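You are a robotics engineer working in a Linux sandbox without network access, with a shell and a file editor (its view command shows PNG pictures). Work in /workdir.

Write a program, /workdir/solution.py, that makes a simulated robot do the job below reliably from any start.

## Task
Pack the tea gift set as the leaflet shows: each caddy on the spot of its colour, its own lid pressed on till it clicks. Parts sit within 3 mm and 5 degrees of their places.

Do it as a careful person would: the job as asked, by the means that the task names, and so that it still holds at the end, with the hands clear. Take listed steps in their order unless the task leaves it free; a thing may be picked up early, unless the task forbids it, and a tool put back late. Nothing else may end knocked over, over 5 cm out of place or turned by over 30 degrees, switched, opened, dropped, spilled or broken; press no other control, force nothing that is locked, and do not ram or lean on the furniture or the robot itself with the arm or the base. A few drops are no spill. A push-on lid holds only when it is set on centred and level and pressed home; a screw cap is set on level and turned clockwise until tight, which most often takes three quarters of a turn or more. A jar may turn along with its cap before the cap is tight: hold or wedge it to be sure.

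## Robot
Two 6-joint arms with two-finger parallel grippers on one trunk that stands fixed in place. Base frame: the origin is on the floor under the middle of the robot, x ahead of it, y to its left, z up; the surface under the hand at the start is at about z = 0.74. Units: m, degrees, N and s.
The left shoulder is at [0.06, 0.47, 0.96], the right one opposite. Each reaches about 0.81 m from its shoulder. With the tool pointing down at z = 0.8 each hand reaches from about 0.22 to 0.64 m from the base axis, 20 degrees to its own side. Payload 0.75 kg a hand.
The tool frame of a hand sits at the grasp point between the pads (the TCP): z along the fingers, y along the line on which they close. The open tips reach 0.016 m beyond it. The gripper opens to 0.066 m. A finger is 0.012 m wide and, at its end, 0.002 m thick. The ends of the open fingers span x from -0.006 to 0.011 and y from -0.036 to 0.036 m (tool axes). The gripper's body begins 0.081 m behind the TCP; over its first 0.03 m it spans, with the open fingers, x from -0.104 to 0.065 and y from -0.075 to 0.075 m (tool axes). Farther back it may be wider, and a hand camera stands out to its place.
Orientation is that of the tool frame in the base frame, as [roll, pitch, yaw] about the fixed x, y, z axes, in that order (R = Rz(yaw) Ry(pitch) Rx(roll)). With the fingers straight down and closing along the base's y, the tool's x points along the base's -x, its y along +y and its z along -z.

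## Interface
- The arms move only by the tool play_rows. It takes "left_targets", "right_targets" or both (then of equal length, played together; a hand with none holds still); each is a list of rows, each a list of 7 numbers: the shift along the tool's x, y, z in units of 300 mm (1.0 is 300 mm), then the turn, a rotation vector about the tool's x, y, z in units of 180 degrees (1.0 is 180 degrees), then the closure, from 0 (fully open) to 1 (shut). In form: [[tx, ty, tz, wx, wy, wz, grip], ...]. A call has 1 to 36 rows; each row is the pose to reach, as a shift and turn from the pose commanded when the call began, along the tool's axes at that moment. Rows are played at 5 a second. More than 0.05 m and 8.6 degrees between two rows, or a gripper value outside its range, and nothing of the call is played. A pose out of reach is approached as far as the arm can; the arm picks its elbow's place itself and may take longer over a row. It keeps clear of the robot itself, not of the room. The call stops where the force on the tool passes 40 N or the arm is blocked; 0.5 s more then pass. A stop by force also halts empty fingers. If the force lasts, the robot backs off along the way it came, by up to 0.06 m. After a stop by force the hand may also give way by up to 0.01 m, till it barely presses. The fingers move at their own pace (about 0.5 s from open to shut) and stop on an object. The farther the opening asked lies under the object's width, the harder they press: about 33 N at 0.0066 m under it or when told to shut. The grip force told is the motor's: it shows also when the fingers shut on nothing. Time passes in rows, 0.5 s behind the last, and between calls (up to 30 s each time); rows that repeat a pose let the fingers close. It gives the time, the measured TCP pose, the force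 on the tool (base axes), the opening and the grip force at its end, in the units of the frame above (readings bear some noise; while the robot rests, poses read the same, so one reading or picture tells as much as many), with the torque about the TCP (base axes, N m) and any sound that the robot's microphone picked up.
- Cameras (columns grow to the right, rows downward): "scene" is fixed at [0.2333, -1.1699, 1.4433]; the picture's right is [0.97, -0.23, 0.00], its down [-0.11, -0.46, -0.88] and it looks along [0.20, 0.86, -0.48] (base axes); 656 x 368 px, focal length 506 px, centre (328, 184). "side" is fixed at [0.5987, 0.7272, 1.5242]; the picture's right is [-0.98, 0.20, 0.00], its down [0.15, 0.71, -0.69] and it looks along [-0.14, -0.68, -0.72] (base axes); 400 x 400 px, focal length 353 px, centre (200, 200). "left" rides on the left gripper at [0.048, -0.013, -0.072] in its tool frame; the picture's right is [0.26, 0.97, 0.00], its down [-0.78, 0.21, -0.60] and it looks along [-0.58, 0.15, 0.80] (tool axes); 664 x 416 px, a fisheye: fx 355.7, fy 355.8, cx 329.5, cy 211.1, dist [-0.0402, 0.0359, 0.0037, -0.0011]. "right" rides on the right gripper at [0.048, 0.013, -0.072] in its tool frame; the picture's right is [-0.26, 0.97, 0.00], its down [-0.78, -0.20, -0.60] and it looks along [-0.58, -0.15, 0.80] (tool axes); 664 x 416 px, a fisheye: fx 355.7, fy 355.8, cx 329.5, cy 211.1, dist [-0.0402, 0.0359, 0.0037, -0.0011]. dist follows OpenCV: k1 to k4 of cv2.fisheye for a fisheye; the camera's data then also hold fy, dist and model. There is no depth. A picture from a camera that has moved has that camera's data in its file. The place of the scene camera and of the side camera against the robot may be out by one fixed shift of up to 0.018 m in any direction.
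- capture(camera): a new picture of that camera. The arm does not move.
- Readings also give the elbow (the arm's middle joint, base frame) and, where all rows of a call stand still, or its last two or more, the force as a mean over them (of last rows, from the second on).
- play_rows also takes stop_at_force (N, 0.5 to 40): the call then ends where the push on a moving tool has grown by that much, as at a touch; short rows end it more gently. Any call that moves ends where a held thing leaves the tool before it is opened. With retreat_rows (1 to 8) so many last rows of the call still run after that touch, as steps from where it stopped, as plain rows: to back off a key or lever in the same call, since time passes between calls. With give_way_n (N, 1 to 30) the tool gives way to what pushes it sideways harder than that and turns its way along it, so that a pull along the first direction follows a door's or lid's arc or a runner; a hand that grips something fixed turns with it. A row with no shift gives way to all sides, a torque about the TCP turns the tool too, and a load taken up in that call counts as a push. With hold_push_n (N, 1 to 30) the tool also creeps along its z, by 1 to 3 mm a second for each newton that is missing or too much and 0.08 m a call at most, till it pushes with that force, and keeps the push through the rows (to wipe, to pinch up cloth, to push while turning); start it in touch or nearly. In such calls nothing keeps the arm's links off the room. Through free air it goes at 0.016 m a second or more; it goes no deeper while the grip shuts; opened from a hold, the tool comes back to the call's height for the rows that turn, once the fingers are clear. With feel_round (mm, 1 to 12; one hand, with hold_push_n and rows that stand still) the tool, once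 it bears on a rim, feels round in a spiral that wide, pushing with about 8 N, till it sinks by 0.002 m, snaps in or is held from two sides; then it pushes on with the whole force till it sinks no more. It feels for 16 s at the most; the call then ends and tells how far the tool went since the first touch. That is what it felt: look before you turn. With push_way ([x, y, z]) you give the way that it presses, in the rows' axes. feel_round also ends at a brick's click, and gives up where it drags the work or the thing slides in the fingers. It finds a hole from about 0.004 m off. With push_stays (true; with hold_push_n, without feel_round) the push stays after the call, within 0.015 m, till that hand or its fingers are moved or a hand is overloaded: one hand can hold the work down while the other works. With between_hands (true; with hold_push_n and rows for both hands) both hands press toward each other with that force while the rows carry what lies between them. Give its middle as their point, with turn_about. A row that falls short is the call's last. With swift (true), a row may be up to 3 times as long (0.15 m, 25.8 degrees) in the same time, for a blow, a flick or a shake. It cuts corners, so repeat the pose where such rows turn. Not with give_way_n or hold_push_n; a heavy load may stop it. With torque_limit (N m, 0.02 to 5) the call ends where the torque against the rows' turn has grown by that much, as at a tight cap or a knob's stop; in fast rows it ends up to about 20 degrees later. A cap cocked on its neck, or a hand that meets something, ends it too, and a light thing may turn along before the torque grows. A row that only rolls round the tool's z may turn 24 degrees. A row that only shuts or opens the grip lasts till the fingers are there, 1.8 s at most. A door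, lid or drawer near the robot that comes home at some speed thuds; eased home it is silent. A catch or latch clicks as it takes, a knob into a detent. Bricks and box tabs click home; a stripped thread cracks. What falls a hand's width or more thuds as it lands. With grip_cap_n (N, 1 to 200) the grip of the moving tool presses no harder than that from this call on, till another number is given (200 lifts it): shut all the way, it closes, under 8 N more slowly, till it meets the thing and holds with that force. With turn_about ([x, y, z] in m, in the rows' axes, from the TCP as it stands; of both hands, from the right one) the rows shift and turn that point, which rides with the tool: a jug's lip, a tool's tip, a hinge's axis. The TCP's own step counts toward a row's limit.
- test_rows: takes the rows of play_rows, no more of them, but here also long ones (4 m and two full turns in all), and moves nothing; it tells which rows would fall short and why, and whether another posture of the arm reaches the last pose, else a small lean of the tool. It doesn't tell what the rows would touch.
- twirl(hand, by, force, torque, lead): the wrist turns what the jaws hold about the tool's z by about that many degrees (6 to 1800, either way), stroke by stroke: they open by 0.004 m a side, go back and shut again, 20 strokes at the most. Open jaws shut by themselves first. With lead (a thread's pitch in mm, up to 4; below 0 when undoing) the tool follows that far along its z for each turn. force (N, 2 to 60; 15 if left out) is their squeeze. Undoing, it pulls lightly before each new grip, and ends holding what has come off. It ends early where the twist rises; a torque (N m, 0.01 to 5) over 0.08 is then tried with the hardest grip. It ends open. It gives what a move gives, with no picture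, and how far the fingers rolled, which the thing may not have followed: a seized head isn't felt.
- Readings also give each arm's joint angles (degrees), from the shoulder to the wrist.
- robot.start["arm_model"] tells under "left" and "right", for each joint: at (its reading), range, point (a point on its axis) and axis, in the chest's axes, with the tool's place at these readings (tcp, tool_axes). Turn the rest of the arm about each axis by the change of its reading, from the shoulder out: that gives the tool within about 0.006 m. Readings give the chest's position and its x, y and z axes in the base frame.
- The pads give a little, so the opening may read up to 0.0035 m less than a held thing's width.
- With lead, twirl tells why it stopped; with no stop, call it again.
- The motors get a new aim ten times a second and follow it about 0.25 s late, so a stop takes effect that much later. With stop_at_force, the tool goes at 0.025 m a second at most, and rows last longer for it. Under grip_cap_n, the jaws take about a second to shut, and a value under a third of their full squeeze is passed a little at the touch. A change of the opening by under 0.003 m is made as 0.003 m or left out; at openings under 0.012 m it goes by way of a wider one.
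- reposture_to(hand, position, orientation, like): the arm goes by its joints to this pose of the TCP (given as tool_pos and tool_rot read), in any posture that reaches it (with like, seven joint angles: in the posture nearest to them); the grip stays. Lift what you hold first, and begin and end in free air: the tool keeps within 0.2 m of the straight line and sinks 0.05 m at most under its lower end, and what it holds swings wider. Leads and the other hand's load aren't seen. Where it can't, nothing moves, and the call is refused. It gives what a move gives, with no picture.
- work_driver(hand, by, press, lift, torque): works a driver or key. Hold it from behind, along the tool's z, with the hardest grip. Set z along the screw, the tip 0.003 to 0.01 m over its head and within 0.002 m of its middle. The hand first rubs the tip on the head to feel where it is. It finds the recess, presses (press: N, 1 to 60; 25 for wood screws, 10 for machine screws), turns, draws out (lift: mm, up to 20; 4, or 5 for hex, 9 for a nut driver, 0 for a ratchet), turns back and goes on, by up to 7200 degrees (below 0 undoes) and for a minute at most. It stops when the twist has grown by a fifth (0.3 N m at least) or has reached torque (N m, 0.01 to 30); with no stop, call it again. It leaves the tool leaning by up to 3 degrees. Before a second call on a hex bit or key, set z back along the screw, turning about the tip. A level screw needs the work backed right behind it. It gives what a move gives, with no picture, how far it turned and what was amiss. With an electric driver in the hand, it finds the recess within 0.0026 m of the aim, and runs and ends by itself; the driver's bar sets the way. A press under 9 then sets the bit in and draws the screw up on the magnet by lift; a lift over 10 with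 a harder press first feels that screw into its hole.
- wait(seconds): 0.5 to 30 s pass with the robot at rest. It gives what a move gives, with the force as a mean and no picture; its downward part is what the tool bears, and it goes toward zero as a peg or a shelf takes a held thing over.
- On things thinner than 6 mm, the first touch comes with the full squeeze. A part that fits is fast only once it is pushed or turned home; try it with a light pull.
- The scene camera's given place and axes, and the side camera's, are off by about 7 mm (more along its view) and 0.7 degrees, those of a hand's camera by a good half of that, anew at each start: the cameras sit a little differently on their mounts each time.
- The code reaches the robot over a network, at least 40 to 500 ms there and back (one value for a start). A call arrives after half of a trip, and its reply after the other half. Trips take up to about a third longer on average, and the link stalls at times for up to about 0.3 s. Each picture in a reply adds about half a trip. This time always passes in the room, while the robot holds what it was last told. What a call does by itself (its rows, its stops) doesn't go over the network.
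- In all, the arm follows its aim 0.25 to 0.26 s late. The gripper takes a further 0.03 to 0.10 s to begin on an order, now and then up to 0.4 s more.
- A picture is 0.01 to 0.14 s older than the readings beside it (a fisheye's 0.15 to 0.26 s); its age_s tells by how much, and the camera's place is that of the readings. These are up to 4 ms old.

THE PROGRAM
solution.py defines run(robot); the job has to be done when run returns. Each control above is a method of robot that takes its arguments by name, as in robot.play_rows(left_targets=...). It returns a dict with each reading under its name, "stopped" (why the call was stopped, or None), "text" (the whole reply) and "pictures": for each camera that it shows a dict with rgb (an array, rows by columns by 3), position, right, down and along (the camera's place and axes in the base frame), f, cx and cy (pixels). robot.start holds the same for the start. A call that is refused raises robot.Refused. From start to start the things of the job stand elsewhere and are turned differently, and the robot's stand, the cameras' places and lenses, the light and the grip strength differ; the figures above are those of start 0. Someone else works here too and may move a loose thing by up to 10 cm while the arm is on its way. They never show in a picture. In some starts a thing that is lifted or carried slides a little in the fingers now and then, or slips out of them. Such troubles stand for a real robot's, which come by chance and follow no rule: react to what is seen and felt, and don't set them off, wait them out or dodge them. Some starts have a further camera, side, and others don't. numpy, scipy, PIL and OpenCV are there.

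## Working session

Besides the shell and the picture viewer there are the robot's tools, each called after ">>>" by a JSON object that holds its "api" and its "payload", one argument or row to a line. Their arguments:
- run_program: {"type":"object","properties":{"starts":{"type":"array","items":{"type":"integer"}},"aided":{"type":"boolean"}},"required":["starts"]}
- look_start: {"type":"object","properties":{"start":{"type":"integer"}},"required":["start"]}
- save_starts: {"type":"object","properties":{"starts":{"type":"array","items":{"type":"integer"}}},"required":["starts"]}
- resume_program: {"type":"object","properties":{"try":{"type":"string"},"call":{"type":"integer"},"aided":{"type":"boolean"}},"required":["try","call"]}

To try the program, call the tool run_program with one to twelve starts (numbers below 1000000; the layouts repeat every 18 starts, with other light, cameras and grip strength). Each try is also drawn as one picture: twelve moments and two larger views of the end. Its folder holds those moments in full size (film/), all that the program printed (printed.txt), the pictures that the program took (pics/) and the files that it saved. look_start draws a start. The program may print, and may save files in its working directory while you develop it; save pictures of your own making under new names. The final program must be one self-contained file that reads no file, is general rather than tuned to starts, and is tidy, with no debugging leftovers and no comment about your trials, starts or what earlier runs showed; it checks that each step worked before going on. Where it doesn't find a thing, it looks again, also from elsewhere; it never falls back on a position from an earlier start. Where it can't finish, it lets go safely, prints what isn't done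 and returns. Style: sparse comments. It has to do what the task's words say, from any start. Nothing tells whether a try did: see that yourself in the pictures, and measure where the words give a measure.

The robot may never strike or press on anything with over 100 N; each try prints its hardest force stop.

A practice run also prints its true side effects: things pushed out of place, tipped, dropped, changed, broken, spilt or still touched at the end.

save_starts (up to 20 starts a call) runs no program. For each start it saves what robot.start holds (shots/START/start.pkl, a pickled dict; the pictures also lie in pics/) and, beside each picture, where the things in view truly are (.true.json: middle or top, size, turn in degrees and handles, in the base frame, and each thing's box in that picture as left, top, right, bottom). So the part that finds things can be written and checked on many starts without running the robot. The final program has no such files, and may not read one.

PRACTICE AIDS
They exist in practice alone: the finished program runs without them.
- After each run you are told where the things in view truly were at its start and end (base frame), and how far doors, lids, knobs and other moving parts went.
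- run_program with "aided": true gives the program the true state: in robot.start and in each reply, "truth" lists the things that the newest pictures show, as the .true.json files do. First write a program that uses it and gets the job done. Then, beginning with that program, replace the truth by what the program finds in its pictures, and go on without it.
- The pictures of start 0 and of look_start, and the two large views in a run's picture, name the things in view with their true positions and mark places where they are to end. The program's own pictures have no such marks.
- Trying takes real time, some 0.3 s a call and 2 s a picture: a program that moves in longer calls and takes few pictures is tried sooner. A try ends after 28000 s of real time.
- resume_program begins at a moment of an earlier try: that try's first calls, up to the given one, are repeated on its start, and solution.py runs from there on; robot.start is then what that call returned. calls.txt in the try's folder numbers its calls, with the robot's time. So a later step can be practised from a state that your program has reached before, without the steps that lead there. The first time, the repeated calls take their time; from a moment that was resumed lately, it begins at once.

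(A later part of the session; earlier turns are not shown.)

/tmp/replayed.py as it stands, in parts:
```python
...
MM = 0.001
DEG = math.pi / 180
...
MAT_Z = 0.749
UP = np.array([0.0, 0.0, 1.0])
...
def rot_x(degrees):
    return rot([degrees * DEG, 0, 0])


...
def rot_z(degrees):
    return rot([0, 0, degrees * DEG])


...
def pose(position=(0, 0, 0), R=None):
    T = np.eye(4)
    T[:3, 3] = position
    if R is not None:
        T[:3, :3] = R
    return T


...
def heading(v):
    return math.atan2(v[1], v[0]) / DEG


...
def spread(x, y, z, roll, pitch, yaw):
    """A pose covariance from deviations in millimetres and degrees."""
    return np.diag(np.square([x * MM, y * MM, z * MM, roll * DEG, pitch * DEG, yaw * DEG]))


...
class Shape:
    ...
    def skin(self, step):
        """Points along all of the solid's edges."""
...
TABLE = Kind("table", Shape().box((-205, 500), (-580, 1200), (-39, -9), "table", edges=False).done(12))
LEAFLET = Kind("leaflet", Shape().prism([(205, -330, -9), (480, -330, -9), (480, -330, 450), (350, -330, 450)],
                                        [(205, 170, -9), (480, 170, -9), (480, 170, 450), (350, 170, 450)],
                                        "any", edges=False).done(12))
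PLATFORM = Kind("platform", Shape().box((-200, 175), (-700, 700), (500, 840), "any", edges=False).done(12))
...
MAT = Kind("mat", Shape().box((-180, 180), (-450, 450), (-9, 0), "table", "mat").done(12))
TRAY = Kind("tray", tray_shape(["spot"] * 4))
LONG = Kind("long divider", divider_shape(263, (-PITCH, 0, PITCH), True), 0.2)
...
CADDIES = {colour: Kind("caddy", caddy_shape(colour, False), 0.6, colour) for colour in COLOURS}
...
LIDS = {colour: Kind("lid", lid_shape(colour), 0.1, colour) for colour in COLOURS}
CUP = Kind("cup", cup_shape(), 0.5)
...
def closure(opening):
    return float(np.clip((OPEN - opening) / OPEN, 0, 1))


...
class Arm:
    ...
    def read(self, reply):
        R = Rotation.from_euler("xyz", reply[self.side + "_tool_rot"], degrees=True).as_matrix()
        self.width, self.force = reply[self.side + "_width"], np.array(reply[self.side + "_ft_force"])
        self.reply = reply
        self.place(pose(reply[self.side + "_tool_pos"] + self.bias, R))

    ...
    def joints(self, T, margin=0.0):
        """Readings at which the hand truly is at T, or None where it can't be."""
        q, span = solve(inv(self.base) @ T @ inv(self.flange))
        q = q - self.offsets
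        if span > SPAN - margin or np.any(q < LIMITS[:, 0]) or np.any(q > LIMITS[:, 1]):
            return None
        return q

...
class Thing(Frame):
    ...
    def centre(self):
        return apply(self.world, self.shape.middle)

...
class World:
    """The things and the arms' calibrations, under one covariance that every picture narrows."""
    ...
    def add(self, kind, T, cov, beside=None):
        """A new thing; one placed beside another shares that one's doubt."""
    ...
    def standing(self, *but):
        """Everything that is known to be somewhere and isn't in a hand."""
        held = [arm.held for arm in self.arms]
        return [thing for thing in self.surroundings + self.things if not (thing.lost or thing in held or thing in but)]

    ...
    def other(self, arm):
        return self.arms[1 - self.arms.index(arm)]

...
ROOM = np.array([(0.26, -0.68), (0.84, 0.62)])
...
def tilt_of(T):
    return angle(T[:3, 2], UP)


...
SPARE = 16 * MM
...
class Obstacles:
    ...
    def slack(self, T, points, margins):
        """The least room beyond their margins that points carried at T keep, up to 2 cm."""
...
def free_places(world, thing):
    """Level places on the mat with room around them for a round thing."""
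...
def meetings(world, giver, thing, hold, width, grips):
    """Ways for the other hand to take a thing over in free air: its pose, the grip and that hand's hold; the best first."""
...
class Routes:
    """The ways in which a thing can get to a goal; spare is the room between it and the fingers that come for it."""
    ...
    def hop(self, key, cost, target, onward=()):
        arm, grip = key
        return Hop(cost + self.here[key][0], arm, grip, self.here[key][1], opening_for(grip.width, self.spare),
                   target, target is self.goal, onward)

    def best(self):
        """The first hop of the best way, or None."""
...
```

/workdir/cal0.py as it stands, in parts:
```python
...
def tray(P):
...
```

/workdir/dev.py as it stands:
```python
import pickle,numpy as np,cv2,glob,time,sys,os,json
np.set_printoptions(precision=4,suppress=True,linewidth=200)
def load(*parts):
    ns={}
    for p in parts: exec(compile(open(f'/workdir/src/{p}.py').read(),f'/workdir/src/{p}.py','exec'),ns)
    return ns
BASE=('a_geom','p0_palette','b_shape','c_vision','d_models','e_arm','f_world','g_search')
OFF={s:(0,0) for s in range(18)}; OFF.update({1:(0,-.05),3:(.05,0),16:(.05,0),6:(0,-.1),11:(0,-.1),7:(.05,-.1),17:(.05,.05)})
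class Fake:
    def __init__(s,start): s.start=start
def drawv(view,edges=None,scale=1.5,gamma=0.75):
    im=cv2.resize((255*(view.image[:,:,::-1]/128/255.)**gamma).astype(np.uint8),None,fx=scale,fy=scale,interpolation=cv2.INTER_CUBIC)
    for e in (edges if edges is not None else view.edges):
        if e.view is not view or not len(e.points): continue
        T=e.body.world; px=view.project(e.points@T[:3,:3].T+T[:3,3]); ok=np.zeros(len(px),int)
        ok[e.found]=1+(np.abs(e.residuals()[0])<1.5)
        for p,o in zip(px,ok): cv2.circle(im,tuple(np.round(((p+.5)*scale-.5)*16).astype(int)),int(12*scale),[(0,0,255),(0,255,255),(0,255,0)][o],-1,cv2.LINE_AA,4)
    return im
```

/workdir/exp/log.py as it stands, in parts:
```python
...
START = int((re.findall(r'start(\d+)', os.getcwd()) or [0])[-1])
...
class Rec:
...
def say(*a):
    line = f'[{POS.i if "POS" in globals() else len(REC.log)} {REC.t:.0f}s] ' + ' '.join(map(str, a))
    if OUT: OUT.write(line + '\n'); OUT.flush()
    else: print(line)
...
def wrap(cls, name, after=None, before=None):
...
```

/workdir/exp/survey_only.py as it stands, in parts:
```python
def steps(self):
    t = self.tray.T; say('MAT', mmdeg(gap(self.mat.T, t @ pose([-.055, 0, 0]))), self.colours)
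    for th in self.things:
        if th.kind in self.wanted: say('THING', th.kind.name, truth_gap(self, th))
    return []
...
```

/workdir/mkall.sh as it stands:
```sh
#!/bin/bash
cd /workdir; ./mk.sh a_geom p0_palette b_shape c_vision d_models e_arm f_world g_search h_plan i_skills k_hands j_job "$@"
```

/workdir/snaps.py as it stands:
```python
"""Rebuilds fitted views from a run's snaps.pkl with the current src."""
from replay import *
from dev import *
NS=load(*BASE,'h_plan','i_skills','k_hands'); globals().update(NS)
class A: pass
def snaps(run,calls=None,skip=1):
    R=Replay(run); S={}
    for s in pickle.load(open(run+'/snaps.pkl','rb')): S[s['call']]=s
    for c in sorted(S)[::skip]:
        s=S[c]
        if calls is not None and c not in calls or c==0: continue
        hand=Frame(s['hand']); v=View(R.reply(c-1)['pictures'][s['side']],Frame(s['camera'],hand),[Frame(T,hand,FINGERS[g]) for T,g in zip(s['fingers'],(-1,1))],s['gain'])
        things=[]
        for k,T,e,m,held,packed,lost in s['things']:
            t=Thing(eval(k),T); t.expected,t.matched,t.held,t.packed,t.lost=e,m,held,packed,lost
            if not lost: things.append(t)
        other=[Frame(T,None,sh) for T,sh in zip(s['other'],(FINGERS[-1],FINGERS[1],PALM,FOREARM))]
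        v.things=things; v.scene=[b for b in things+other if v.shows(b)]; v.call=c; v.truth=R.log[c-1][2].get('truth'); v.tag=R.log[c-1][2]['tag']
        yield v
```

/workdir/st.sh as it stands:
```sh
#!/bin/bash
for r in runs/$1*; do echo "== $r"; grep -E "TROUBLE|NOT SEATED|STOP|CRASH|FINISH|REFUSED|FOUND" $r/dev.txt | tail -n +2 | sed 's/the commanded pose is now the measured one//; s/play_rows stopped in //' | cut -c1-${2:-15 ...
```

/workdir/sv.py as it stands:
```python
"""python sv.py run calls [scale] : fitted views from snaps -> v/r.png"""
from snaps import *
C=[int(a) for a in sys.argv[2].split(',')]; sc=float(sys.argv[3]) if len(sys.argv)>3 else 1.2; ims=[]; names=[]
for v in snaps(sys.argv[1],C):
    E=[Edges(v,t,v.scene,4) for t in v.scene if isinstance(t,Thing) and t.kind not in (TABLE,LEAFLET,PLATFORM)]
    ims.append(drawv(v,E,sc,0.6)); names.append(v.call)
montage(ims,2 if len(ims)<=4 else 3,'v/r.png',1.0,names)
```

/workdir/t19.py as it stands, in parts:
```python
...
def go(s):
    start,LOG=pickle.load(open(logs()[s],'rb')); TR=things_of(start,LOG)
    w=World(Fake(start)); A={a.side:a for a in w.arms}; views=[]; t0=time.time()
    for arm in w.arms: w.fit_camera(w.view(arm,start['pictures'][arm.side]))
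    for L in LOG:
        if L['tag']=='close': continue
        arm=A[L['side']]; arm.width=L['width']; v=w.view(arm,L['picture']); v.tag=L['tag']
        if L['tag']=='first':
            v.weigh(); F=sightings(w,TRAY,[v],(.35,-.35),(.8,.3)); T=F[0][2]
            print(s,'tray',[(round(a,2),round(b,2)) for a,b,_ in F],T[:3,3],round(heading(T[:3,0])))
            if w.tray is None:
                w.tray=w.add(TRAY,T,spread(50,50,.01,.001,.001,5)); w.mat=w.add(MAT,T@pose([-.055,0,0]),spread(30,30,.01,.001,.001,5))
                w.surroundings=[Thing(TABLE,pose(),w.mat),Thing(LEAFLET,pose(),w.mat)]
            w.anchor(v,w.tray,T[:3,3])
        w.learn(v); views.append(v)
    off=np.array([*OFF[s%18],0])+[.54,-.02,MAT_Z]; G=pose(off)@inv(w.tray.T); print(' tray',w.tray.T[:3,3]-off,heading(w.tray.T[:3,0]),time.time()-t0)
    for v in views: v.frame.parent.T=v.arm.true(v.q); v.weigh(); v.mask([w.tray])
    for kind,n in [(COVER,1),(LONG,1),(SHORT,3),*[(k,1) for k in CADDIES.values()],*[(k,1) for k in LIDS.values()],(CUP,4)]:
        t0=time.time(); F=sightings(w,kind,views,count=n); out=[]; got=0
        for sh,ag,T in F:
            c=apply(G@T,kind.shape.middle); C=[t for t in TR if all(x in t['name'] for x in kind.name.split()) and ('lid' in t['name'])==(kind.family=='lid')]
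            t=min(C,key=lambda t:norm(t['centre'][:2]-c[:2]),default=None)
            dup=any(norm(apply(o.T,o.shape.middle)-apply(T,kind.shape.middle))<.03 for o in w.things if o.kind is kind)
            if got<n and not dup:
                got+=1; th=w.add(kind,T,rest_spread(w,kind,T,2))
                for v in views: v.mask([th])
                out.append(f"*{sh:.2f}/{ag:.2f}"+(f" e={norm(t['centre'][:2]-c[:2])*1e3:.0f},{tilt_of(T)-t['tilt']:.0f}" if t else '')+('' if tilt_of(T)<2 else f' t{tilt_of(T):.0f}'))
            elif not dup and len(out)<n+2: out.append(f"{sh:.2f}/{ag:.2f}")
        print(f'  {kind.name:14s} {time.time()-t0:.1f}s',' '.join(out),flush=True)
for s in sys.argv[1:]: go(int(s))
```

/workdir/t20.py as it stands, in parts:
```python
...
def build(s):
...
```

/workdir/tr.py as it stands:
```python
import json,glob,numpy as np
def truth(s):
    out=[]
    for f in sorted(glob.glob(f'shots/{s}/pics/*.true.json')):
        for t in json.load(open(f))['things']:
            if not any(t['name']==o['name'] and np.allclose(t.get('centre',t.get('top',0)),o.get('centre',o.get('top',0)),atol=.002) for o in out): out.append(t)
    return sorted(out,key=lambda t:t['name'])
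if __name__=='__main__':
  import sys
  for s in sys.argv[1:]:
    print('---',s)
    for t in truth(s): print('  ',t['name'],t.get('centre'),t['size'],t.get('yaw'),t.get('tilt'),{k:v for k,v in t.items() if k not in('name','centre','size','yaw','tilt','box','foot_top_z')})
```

```bash
cd /workdir && cat t20.py; cat ed.py; cat mk.sh
```

```text
from dev import *
globals().update(load(*BASE,'h_plan'))
from tr import truth
ORD=[int(c) for c in os.environ.get('ORD','0123')]
def build(s):
    start=pickle.load(open(f'shots/{s}/start.pkl','rb')); w=World(Fake(start)); o=np.array([*OFF[s],MAT_Z]); c=spread(1,1,1,1,1,1)
    w.tray=w.add(TRAY,pose(o+[.54,-.02,0]),c); w.mat=w.add(MAT,w.tray.T@pose([-.055,0,0]),c); w.surroundings+=[Thing(TABLE,pose(),w.mat),Thing(LEAFLET,pose(),w.mat)]
    for t in truth(s):
        n=t['name'].split(); p=np.array(t['centre'])
        if 'divider' in n:
            k=LONG if 'long' in n else SHORT; T=pose([*p[:2],MAT_Z],rot_z(t['yaw'])); w.add(k,T,c); w.add(HOLDERS[k],T,c)
        elif 'cover' in n: w.add(COVER,pose([*p[:2],MAT_Z],rot_z(t['yaw'])),c)
        else:
            k=CUP if 'cup' in n else LIDS[n[0]] if 'lid' in n else CADDIES[n[0]]
            if t['tilt']>45: T=lying_poses(k,w,p[None,:2])[0 if p[0]>.7 else 4]
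            else:
                T=standing_poses(k,w,p[None,:2])[0]
                for _ in range(3): T=standing_poses(k,w,(T[:3,3]+p-apply(T,k.shape.middle))[None,:2])[0] if t['tilt']>1 else T
            w.add(k,T,c)
    return w
def setq(arm,T): arm.q=arm.joints(T); arm.hand=Frame(T)
def sim(s):
    w=build(s); tr=w.tray.T; by=lambda k:[t for t in w.things if t.kind is k]
    jobs=[(by(LONG)[0],tr@pose([0,0,.008],rot_z(90)))]+[(t,tr@pose([0,k*.066,.008])) for t,k in zip(by(SHORT)[::-1],(-1,0,1))]
    for F,z in((CADDIES,.008),(LIDS,.0555)): jobs+=[(by(F[c])[0],tr@pose([.033,(1.5-k)*.066,z])) for k,c in [(k,COLOURS[k]) for k in ORD] if by(F[c])]
    jobs+=[(t,tr@pose([-.033,(k-1.5)*.066,.008])) for k,t in [(k,sorted(by(CUP),key=lambda t:t.T[1,3])[k]) for k in ORD]]+[(by(COVER)[0],tr@pose([0,0,.008],rot_z(90)))]
    jobs=[j for g in itertools.groupby(jobs,lambda j:j[0].kind.family) for j in sorted(g[1],key=lambda j:abs(j[1][1,3]))]
    out=[]; t00=time.time(); worst=0
    for th,goal in jobs:
        o=th.kind.name.split()[-1][:3]+':'
        for n in range(4):
            t0=time.time(); hop=Routes(w,th,goal).best(); worst=max(worst,time.time()-t0)
            if hop is None: o+='NONE'; break
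            arm=hop.arm; o+=f"{arm.side[0]}{180-tilt_of(hop.grip.T):.0f}({hop.cost:.1f})"
            ob=Obstacles(w.standing(th)); setq(arm,shifted(hop.hand,UP*rise_for(th.kind,False))); arm.width=hop.grip.width
            th.T=inv(hop.hand)@th.T; th.parent=arm.hand; arm.held=th; r=rise_for(th.kind,hop.final)
            c,H=stance(arm,th.kind,hop.target,inv(th.T),opening_for(arm.width),r,ob); t0=time.time(); p=way_to(arm,shifted(H,r*UP),ob) if H is not None else None; worst=max(worst,time.time()-t0)
            if p is None: o+='!WAY'
            arm.held=None; th.parent=None; th.T=hop.target
            if hop.final: break
        th.T=goal; out.append(o)
    print(s,' '.join(out),f'[{time.time()-t00:.0f}s {worst:.1f}]',flush=True)
if __name__=='__main__':
    for s in sys.argv[1:]: sim(int(s))
def edit(path, *pairs):
    p='/workdir/src/'+path+'.py' if '/' not in path else '/workdir/'+path; s=open(p).read()
    for a,b in zip(pairs[::2],pairs[1::2]):
        if isinstance(a,tuple):
            i=s.index(a[0]); j=s.index(a[1],i) if a[1] else len(s); s=s[:i]+b+s[j:]; continue
        assert s.count(a)==1,(path,a,s.count(a))
        s=s.replace(a,b)
    open(p,'w').write(s)
#!/bin/bash
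# usage: mk.sh parts... (names in src/ or paths) -> solution.py
cd /workdir; : > solution.py
for p in "$@"; do if [ -f src/$p.py ]; then cat src/$p.py >> solution.py; else cat $p >> solution.py; fi; done
python -c "import ast;ast.parse(open('/workdir/solution.py').read())" && wc -l solution.py
```

```bash
cd /workdir && export OMP_NUM_THREADS=1; cat > ws.py <<'EOF'
"""A world rebuilt from a run's snapshot."""
from snaps import *
import time
def world_at(run,call):
    S=[s for s in pickle.load(open(run+'/snaps.pkl','rb')) if s['now']<=call][-1]
    w=World(Fake(pickle.load(open(run+'/calls.pkl','rb'))[0])); c=spread(1,1,1,1,1,1); w.surroundings=[]
    for k,T,e,m,held,packed,lost in S['things']:
        kind=eval(k)
        if kind in (PLATFORM,TABLE,LEAFLET): w.surroundings.append(Thing(kind,T)); continue
        t=w.add(kind,T,c); t.packed,t.lost=packed,lost
        if kind is TRAY: w.tray=t
        if kind is MAT: w.mat=t
        if kind.family=='holder': w.things[-2].holder=t
    return w
def show(h):
    return h and f"{h.arm.side} lean {180-tilt_of(h.grip.T):.0f} cost {h.cost:.1f} open {h.opening*1e3:.0f} final {h.final} onward {len(h.onward)} target {(h.target[:3,3]*1e3).round()} tilt {tilt_of(h.target):.0f}"
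EOF
cat > t52.py <<'EOF'
from ws import *
w=world_at('runs/023_start211',100)
for t in w.things: print(t.kind.name,(t.centre*1e3).round(),round(tilt_of(t.T)),t.lost,t.packed)
th=[t for t in w.things if t.kind is CADDIES['blue']][0]; th.lost=False
goal=w.tray.T@pose([.033,.033,.008])
for spare in (SPARE,6*MM):
    t0=time.time(); r=Routes(w,th,goal,0,spare); print(len(r.here),len(r.there)); print(show(r.best()),time.time()-t0)
EOF
python t52.py
```

```text
tray [536. -23. 769.] 0 False False
mat [482. -22. 744.] 0 False False
cover [ 463. -429.  802.] 0 False False
long divider [537. -23. 773.] 0 False True
holder [ 482. -222.  755.] 0 False False
short divider [367. -21. 765.] 0 False False
holder [367. -21. 755.] 0 False False
short divider [536. -23. 772.] 1 False False
holder [408. -21. 755.] 0 False False
short divider [328. -22. 764.] 0 False False
holder [327. -21. 755.] 0 False False
green caddy [558. 264. 778.] 0 False False
blue caddy [322. 376. 778.] 0 False False
orange caddy [411. 428. 778.] 1 False False
black caddy [334. 274. 778.] 0 False False
green lid [639. 179. 756.] 0 False False
blue lid [528. 409. 756.] 0 False False
orange lid [619. 448. 751.] 13 False False
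black lid [417. 314. 756.] 0 False False
cup [487. 189. 773.] 0 False False
cup [343. 198. 772.] 0 False False
cup [407. 116. 772.] 0 False False
cup [656. 285. 773.] 0 False False
15 19
left lean 35 cost 0.8 open 64 final True onward 0 target [570.  10. 757.] tilt 0 0.3695039749145508
15 19
left lean 35 cost 0.8 open 54 final True onward 0 target [570.  10. 757.] tilt 0 0.3486652374267578
```

```bash
cd /workdir && export OMP_NUM_THREADS=1; sed -i 's/,100)/,206)/; /^for t in w.things/d' t52.py; python t52.py; python sv.py runs/023_start211 $(python -c "
import pickle
S=pickle.load(open('runs/023_start211/snaps.pkl','rb')); print(','.join(map(str,sorted({s['call'] for s in S if 168<=s['call']<=196})[:9])))") 1.0
```

```text
0 19
None 0.37406301498413086
2 19
left lean 130 cost 3.7 open 54 final False onward 0 target [494. 309. 773.] tilt 90 2.7254884243011475
```

View /workdir/v/r.png

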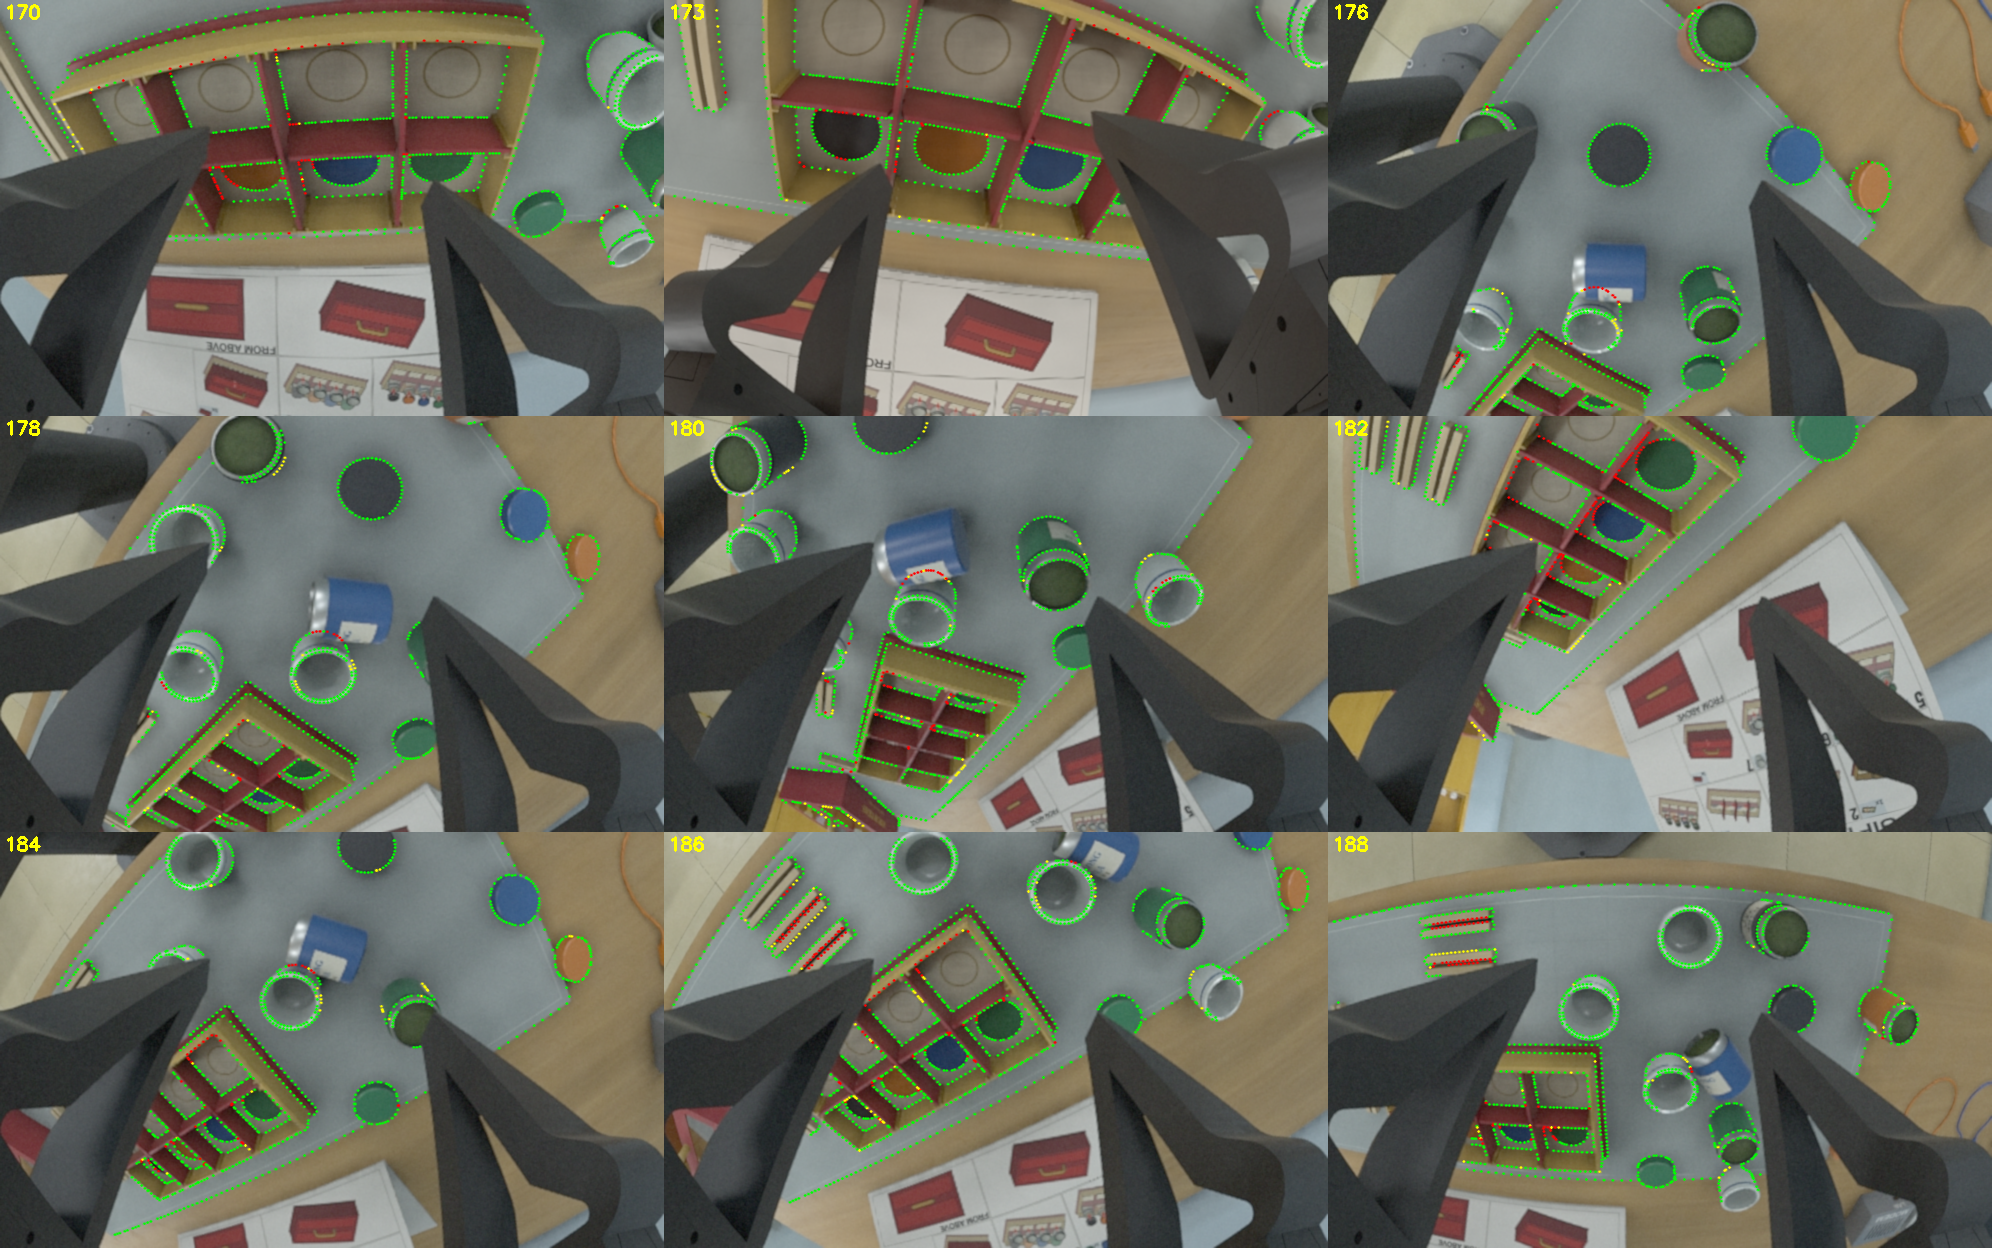

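```bash
cd /workdir && cat > t53.py <<'EOF'
import glob,re
for r in sorted(glob.glob('runs/0[12]*')):
    try: L=open(r+'/dev.txt').read().split('\n')
    except: continue
    pick=None;n=0
    for i,l in enumerate(L):
        if ' PICK ' in l: pick=l; n+=1
        if 'STOP' in l and 'left the tool' in l or 'slipped out' in l and not any('left the tool' in x for x in L[i-4:i]):
            nxt=next((x for x in L[i:] if 'FOUND [(' in x or ' PICK ' in x),'')
            print(r[5:],'pick#',n,re.sub(r' lean.*at ',' ',pick.split('PICK')[1]).split(' q ')[0],'|',next((x for x in L[i:i+4] if 'TROUBLE' in x),'').split('TROUBLE')[-1][:28],re.findall(r'row \d+',l),'|',nxt.split('] ',1)[-1][:60])
EOF
python t53.py
```

```text
015_start28 pick# 12  green caddy left [575.  82. 786.] |  the lift was stopped ['row 6'] | FOUND [('green ca', 574, 83, 0)] missing [] 1s
019_start33 pick# 1  long divider right [ 477. -223.  765.] |  the lift was stopped ['row 5'] | FOUND [('long div', 475, -223, 0)] missing [] 5s
019_start36 pick# 19  cup left [310. 416. 773.] |  the left arm was stopped on ['row 8'] | FOUND [('cup', 368, 386, 88)] missing [] 1s
020_start37 pick# 22  cover right [ 529. -451.  802.] |  the right arm was stopped o ['row 11'] | FOUND [('cover', 511, -417, 0)] missing [] 1s
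021_start47 pick# 23  cover right [ 519. -509.  802.] |  the right arm was stopped o ['row 10'] | FOUND [('cover', 518, -472, 0)] missing [] 1s
023_start210 pick# 5  blue caddy left [558. 289. 778.] |  the left arm was stopped on ['row 6'] | FOUND [('blue cad', 555, 290, 0)] missing [] 0s
023_start211 pick# 5  blue caddy left [321. 376. 778.] |  the left arm was stopped on ['row 14'] | FOUND [('blue cad', 470, 235, 90)] missing [] 4s
023_start214 pick# 9  black caddy left [643. 450. 775.] |  the lift was stopped ['row 5'] | FOUND [('black ca', 649, 458, 12)] missing [] 1s
023_start214 pick# 19  cup left [696. 168. 773.] |  the left arm was stopped on ['row 7'] | FOUND [('cup', 692, 177, 0)] missing [] 1s
023_start215 pick# 13  black lid left [359. 481. 752.] |  the lift was stopped ['row 5'] | FOUND [('black li', 198, 319, 2)] missing [] 0s
023_start215 pick# 24  cover right [ 506. -380.  802.] |  the lift was stopped ['row 5'] | FOUND [('cover', 503, -377, 0)] missing [] 1s
023_start215 pick# 25  cover right [ 503. -377.  802.] |  the lift was stopped ['row 5'] | FOUND [('cover', 502, -380, 0)] missing [] 1s
```

```bash
cd /workdir && export OMP_NUM_THREADS=1; cat > t54.py <<'EOF'
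from t20 import *
def show(h):
    return h and f"{h.arm.side} lean {180-tilt_of(h.grip.T):.0f} x {h.grip.T[0,3]*1e3:.0f} cost {h.cost:.1f} open {h.opening*1e3:.0f} final {h.final} onward {len(h.onward)} target {(h.target[:3,3]*1e3).round()} tilt {tilt_of(h.target):.0f}"
rng=np.random.default_rng(int(sys.argv[2]))
which=sys.argv[1]
for k in range(int(sys.argv[3])):
    s=int(rng.integers(18)); w=build(s); tr=w.tray.T
    if which in('LONG','SHORT'):
        kind=eval(which); th=[t for t in w.things if t.kind is kind][0]; th.holder=w.things[w.things.index(th)+1]
        goal=tr@pose([0,0,.008],rot_z(90)) if kind is LONG else tr@pose([0,-.066,.008])
        for _ in range(200):
            p=th.centre[:2]+rng.normal(size=2)*.05
            T=pose([*p,MAT_Z+.0015],rot_z(heading(th.T[:,0])+rng.normal()*25)@rot_x(rng.choice([-90,90])))@pose(-kind.shape.middle)
            sk=kind.shape.skin(.01)
            if Obstacles([t for t in w.standing(th) if t.kind not in (MAT,TABLE)]).slack(T,sk,np.zeros(len(sk)))>0: break
    else:
        kind={'LID':LIDS['blue'],'CUP':CUP,'CADDY':CADDIES['blue']}[which]; th=[t for t in w.things if t.kind is kind][0]
        goal=tr@pose([.033 if kind is not CUP else -.033,.033,.0555 if which=='LID' else .008])
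        P=free_places(w,th)[0]; P=P[P[:,1]>0]; p=P[rng.integers(len(P))]
        T=pose(p+kind.height*UP,rot_x(180))
    th.T=T; t0=time.time()
    for spare in (SPARE,6*MM):
        r=Routes(w,th,goal,0,spare); hop=r.best()
        if hop: break
    print(s,(th.centre*1e3).round(),round(heading(T[:,0])),len(r.here),len(r.there),show(hop),f'{time.time()-t0:.1f}s',flush=True)
    if hop and hop.onward:
        t0=time.time(); ways=list(itertools.islice(meetings(w,hop.arm,th,hop.grip.T,hop.grip.width,hop.onward),8))
        T,g,H=ways[0]; print('    meet',len(ways),(T[:3,3]*1e3).round(),f'tilt {tilt_of(T):.0f}','giver',(hop.arm.joints(T@hop.grip.T)/DEG).round(),'taker',(w.other(hop.arm).joints(T@H)/DEG).round(),f'lean {180-tilt_of(g.T):.0f} x {g.T[0,3]*1e3:.0f} {time.time()-t0:.1f}s')
EOF
for k in LONG SHORT LID CUP; do echo $k; python t54.py $k 1 6; done
```

```text
LONG
8 [ 512. -257.  750.] -4 3 94 right lean 90 x 44 cost 0.8 open 48 final True onward 42 target [540. -20. 757.] tilt 0 5.3s
    meet 8 [432.  40. 879.] tilt 55 giver [38. 52. 53. 50. 59. 47.] taker [-35.  25.  91. -50.  54. -12.] lean 28 x -52 4.2s
5 [ 424. -254.  750.] -2 7 94 right lean 90 x 44 cost 0.4 open 48 final True onward 42 target [540. -20. 757.] tilt 0 5.4s
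    meet 8 [342.  62. 896.] tilt 50 giver [46. 36. 84. 70. 40. 31.] taker [-41.  12. 105. -42.  52. -18.] lean 28 x -52 5.0s
6 [ 452. -277.  750.] -3 8 91 None 11.4s
1 [ 435. -333.  750.] 15 4 92 right lean 90 x -91 cost 0.3 open 48 final True onward 24 target [540. -70. 757.] tilt 0 5.1s
    meet 8 [519. 122. 905.] tilt 68 giver [ 46.  49.  61.  45.  41. -35.] taker [-19.  19.  93. -53.  37.   8.] lean 30 x 110 4.3s
3 [ 478. -259.  750.] 2 3 31 right lean 90 x 99 cost 0.5 open 48 final True onward 7 target [590. -20. 757.] tilt 0 3.2s
    meet 8 [412.  50. 886.] tilt 82 giver [ 42.  42.  65.  19.  59. 104.] taker [-19.  39.  83. -64.  95.  23.] lean 35 x -113 3.1s
7 [ 554. -354.  750.] -1 1 57 None 1.6s
SHORT
8 [291. -33. 750.] -90 14 44 left lean 90 x 43 cost 0.0 open 48 final True onward 44 target [540. -86. 757.] tilt 0 4.0s
    meet 8 [460. -14. 890.] tilt 39 giver [ -33.   47.   76.  -77.   69. -120.] taker [  54.   35.   67.  -21.   55. -105.] lean 10 x -24 4.3s
5 [341.  86. 750.] -118 4 44 left lean 90 x 46 cost 0.1 open 48 final True onward 44 target [540. -86. 757.] tilt 0 4.4s
    meet 8 [502. -56. 885.] tilt 45 giver [ -36.   51.   69.  -81.   57. -118.] taker [  43.   30.   77.   -4.   43. -121.] lean 20 x -26 4.3s
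13 [248. -12. 750.] -87 4 44 left lean 90 x 46 cost 0.9 open 48 final True onward 44 target [540. -86. 757.] tilt 0 5.9s
    meet 8 [458.  32. 895.] tilt 43 giver [ -35.   29.   97.  -73.   47. -134.] taker [  48.   34.   74.   12.   36. -131.] lean 10 x -24 4.3s
13 [289.  17. 750.] -103 11 44 left lean 90 x 46 cost 0.0 open 48 final True onward 44 target [540. -86. 757.] tilt 0 4.7s
    meet 8 [480.  17. 872.] tilt 27 giver [ -30.   43.   84.  -81.   64. -132.] taker [  46.   47.   48.    6.   63. -121.] lean 10 x -24 3.9s
1 [276. -24. 750.] -91 17 48 left lean 90 x -38 cost 0.0 open 48 final True onward 48 target [ 540. -136.  757.] tilt 0 5.3s
    meet 8 [ 426. -101.  862.] tilt 50 giver [-51.  44.  69. -26.  24.  98.] taker [ 27.  45.  64.  43.  91. -12.] lean 10 x -24 4.7s
8 [275. -10. 750.] -102 13 44 left lean 90 x 46 cost 0.3 open 48 final True onward 44 target [540. -86. 757.] tilt 0 5.6s
    meet 8 [452. -18. 841.] tilt 63 giver [-44.  49.  55. -37.  64. 126.] taker [30. 49. 72. 67. 56. -1.] lean 20 x 26 5.0s
LID
8 [510. 310. 756.] 0 2 12 left lean 180 x 4 cost 0.0 open 64 final True onward 5 target [573.  13. 804.] tilt 0 4.2s
    meet 8 [463. -21. 881.] tilt 102 giver [-33.  55.  67. -91.  65. -11.] taker [32. 39. 94. 97. 48. 64.] lean 35 x -3 4.3s
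13 [585. 385. 756.] 0 4 12 left lean 180 x 4 cost 0.0 open 64 final True onward 5 target [573.  13. 804.] tilt 0 4.4s
    meet 8 [432. -49. 881.] tilt 104 giver [-38.  52.  71. -92.  59.  29.] taker [28. 40. 96. 94. 65. 77.] lean 35 x -3 3.9s
0 [335. 110. 756.] 0 7 12 left lean 180 x 4 cost 0.0 open 64 final True onward 5 target [573.  13. 804.] tilt 0 4.5s
    meet 8 [471. -14. 899.] tilt 109 giver [-34.  47.  75. -88.  55.  -9.] taker [28. 53. 70. 88. 75. 92.] lean 35 x -3 3.6s
14 [535. 385. 756.] 0 3 12 left lean 180 x 4 cost 0.0 open 64 final True onward 5 target [573.  13. 804.] tilt 0 4.7s
    meet 8 [478.  10. 889.] tilt 108 giver [-33.  44.  85. -99.  50.   8.] taker [32. 48. 78. 92. 57. 56.] lean 35 x -3 3.3s
4 [460. 210. 756.] 0 3 12 left lean 160 x -0 cost 0.1 open 64 final True onward 5 target [573.  13. 804.] tilt 0 4.4s
    meet 8 [487.  17. 876.] tilt 98 giver [ -31.   47.   77.  -82.   55. -102.] taker [35. 44. 82. 94. 42. 33.] lean 35 x -3 3.6s
15 [485. 335. 756.] 0 4 12 left lean 180 x 4 cost 0.0 open 64 final True onward 5 target [573.  13. 804.] tilt 0 3.8s
    meet 8 [456.  52. 899.] tilt 104 giver [-28.  41.  90. -95.  63.  11.] taker [36. 52. 66. 85. 62. 95.] lean 35 x -3 3.0s
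CUP
8 [335. 310. 772.] 0 5 17 left lean 130 x 6 cost 3.9 open 65 final False onward 0 target [373. 315. 771.] tilt 87 1.6s
13 [585. 385. 772.] 0 6 17 left lean 130 x -12 cost 3.2 open 65 final False onward 0 target [473. 315. 771.] tilt 87 1.9s
0 [360. 110. 772.] 0 10 17 left lean 130 x 6 cost 3.5 open 65 final False onward 0 target [323.  90. 771.] tilt 87 1.9s
14 [560. 385. 772.] 0 6 17 left lean 130 x -12 cost 3.2 open 65 final False onward 0 target [548. 315. 771.] tilt 87 1.3s
4 [585. 185. 772.] 0 3 17 left lean 145 x -3 cost 4.2 open 65 final False onward 0 target [323. 365. 771.] tilt 87 1.2s
15 [635. 210. 772.] 0 4 17 left lean 130 x 6 cost 3.2 open 65 final False onward 0 target [373. 365. 771.] tilt 87 1.9s
```

```bash
cd /workdir && export OMP_NUM_THREADS=1; cat > exp/drop.py <<'EOF'

# ---- dev only: lets go of chosen things in transit, to practise picking them up again
_K = (START // 18) % 10
_RNG = np.random.default_rng(START)
_STEPS = {0: [0, 1], 1: [2, 3], 2: [4], 3: [5], 4: [0, 1, 2], 5: [0, 1, 4]}.get(_K, range(6))
_PLAN = {0: {'long divider': [0], 'short divider': [1]}, 1: {'lid': [0, 2, 4], 'caddy': [2]}, 2: {'cup': [0, 3, 6]}, 3: {'cover': [0, 2]},
         4: {'caddy': [0, 2, 5]}, 5: {'cup': [0, 3]}}.get(_K, {})
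_COUNT, _ARMED = collections.Counter(), []
def _trim(w, b, r): w.steps = [w.steps[k] for k in _STEPS]
wrap(Packer, 'read_tray', after=_trim)
def _arm_drop(w, arm, target, rise):
    f = arm.held.kind.family
    if _COUNT[f] in _PLAN.get(f, []): _ARMED[:] = [arm]
    _COUNT[f] += 1
wrap(Handler, 'carry', before=_arm_drop)
_getattr = Rec.__getattr__
def _dropping(s, n):
    call = _getattr(s, n)
    if n != 'play_rows' or not _ARMED: return call
    def play(**k):
        arm = _ARMED[0]; key = arm.side + '_targets'
        if key not in k or not arm.held: return call(**k)
        _ARMED.clear(); rows = k[key]; r = int(_RNG.integers(5, max(6, len(rows) - 3)))
        rows = [row[:6] + [closure(arm.width + 0.012) if i >= r else row[6]] for i, row in enumerate(rows[:r + 3])]
        rep = call(**{key: rows}); say('DROP', arm.held.kind.name, 'row', r, 'of', len(k[key]), 'at', (np.array(rep[arm.side + '_tool_pos']) * 1e3).round())
        s.log[-1][2]['stopped'] = 'dev drop'
        return {**rep, 'stopped': 'dev drop'}
    return play
Rec.__getattr__ = _dropping
wrap(Handler, 'hand_over', before=lambda w, g, grips: say('HAND OVER', g.held.kind.name), after=lambda w, b, r, *a: say(' handed over'))
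wrap(Handler, 'set_aside', before=lambda w, a: say('SET ASIDE', a.held.kind.name))
wrap(Packer, 'make_room', before=lambda w, th: say('MAKE ROOM', th.kind.name))
wrap(Scout, 'discover', after=lambda w, b, r, *a, **k: say(' truth', [(t['name'][:9], *np.round(np.array(t['centre']) * 1e3).astype(int).tolist(), t['tilt']) for t in REC.truth or [] if t['tilt'] > 25 and 'lid' in t['name'] or t['tilt'] > 3 and 'div' in t['name'] or t['tilt'] > 25]))
EOF
sed -i 's/TROUBLE|NOT SEATED/DROP|HAND OVER|handed|SET ASIDE|MAKE ROOM|TROUBLE|NOT SEATED/' st.sh
./mkall.sh exp/log.py exp/drop.py
```

```text
2462 solution.py
```

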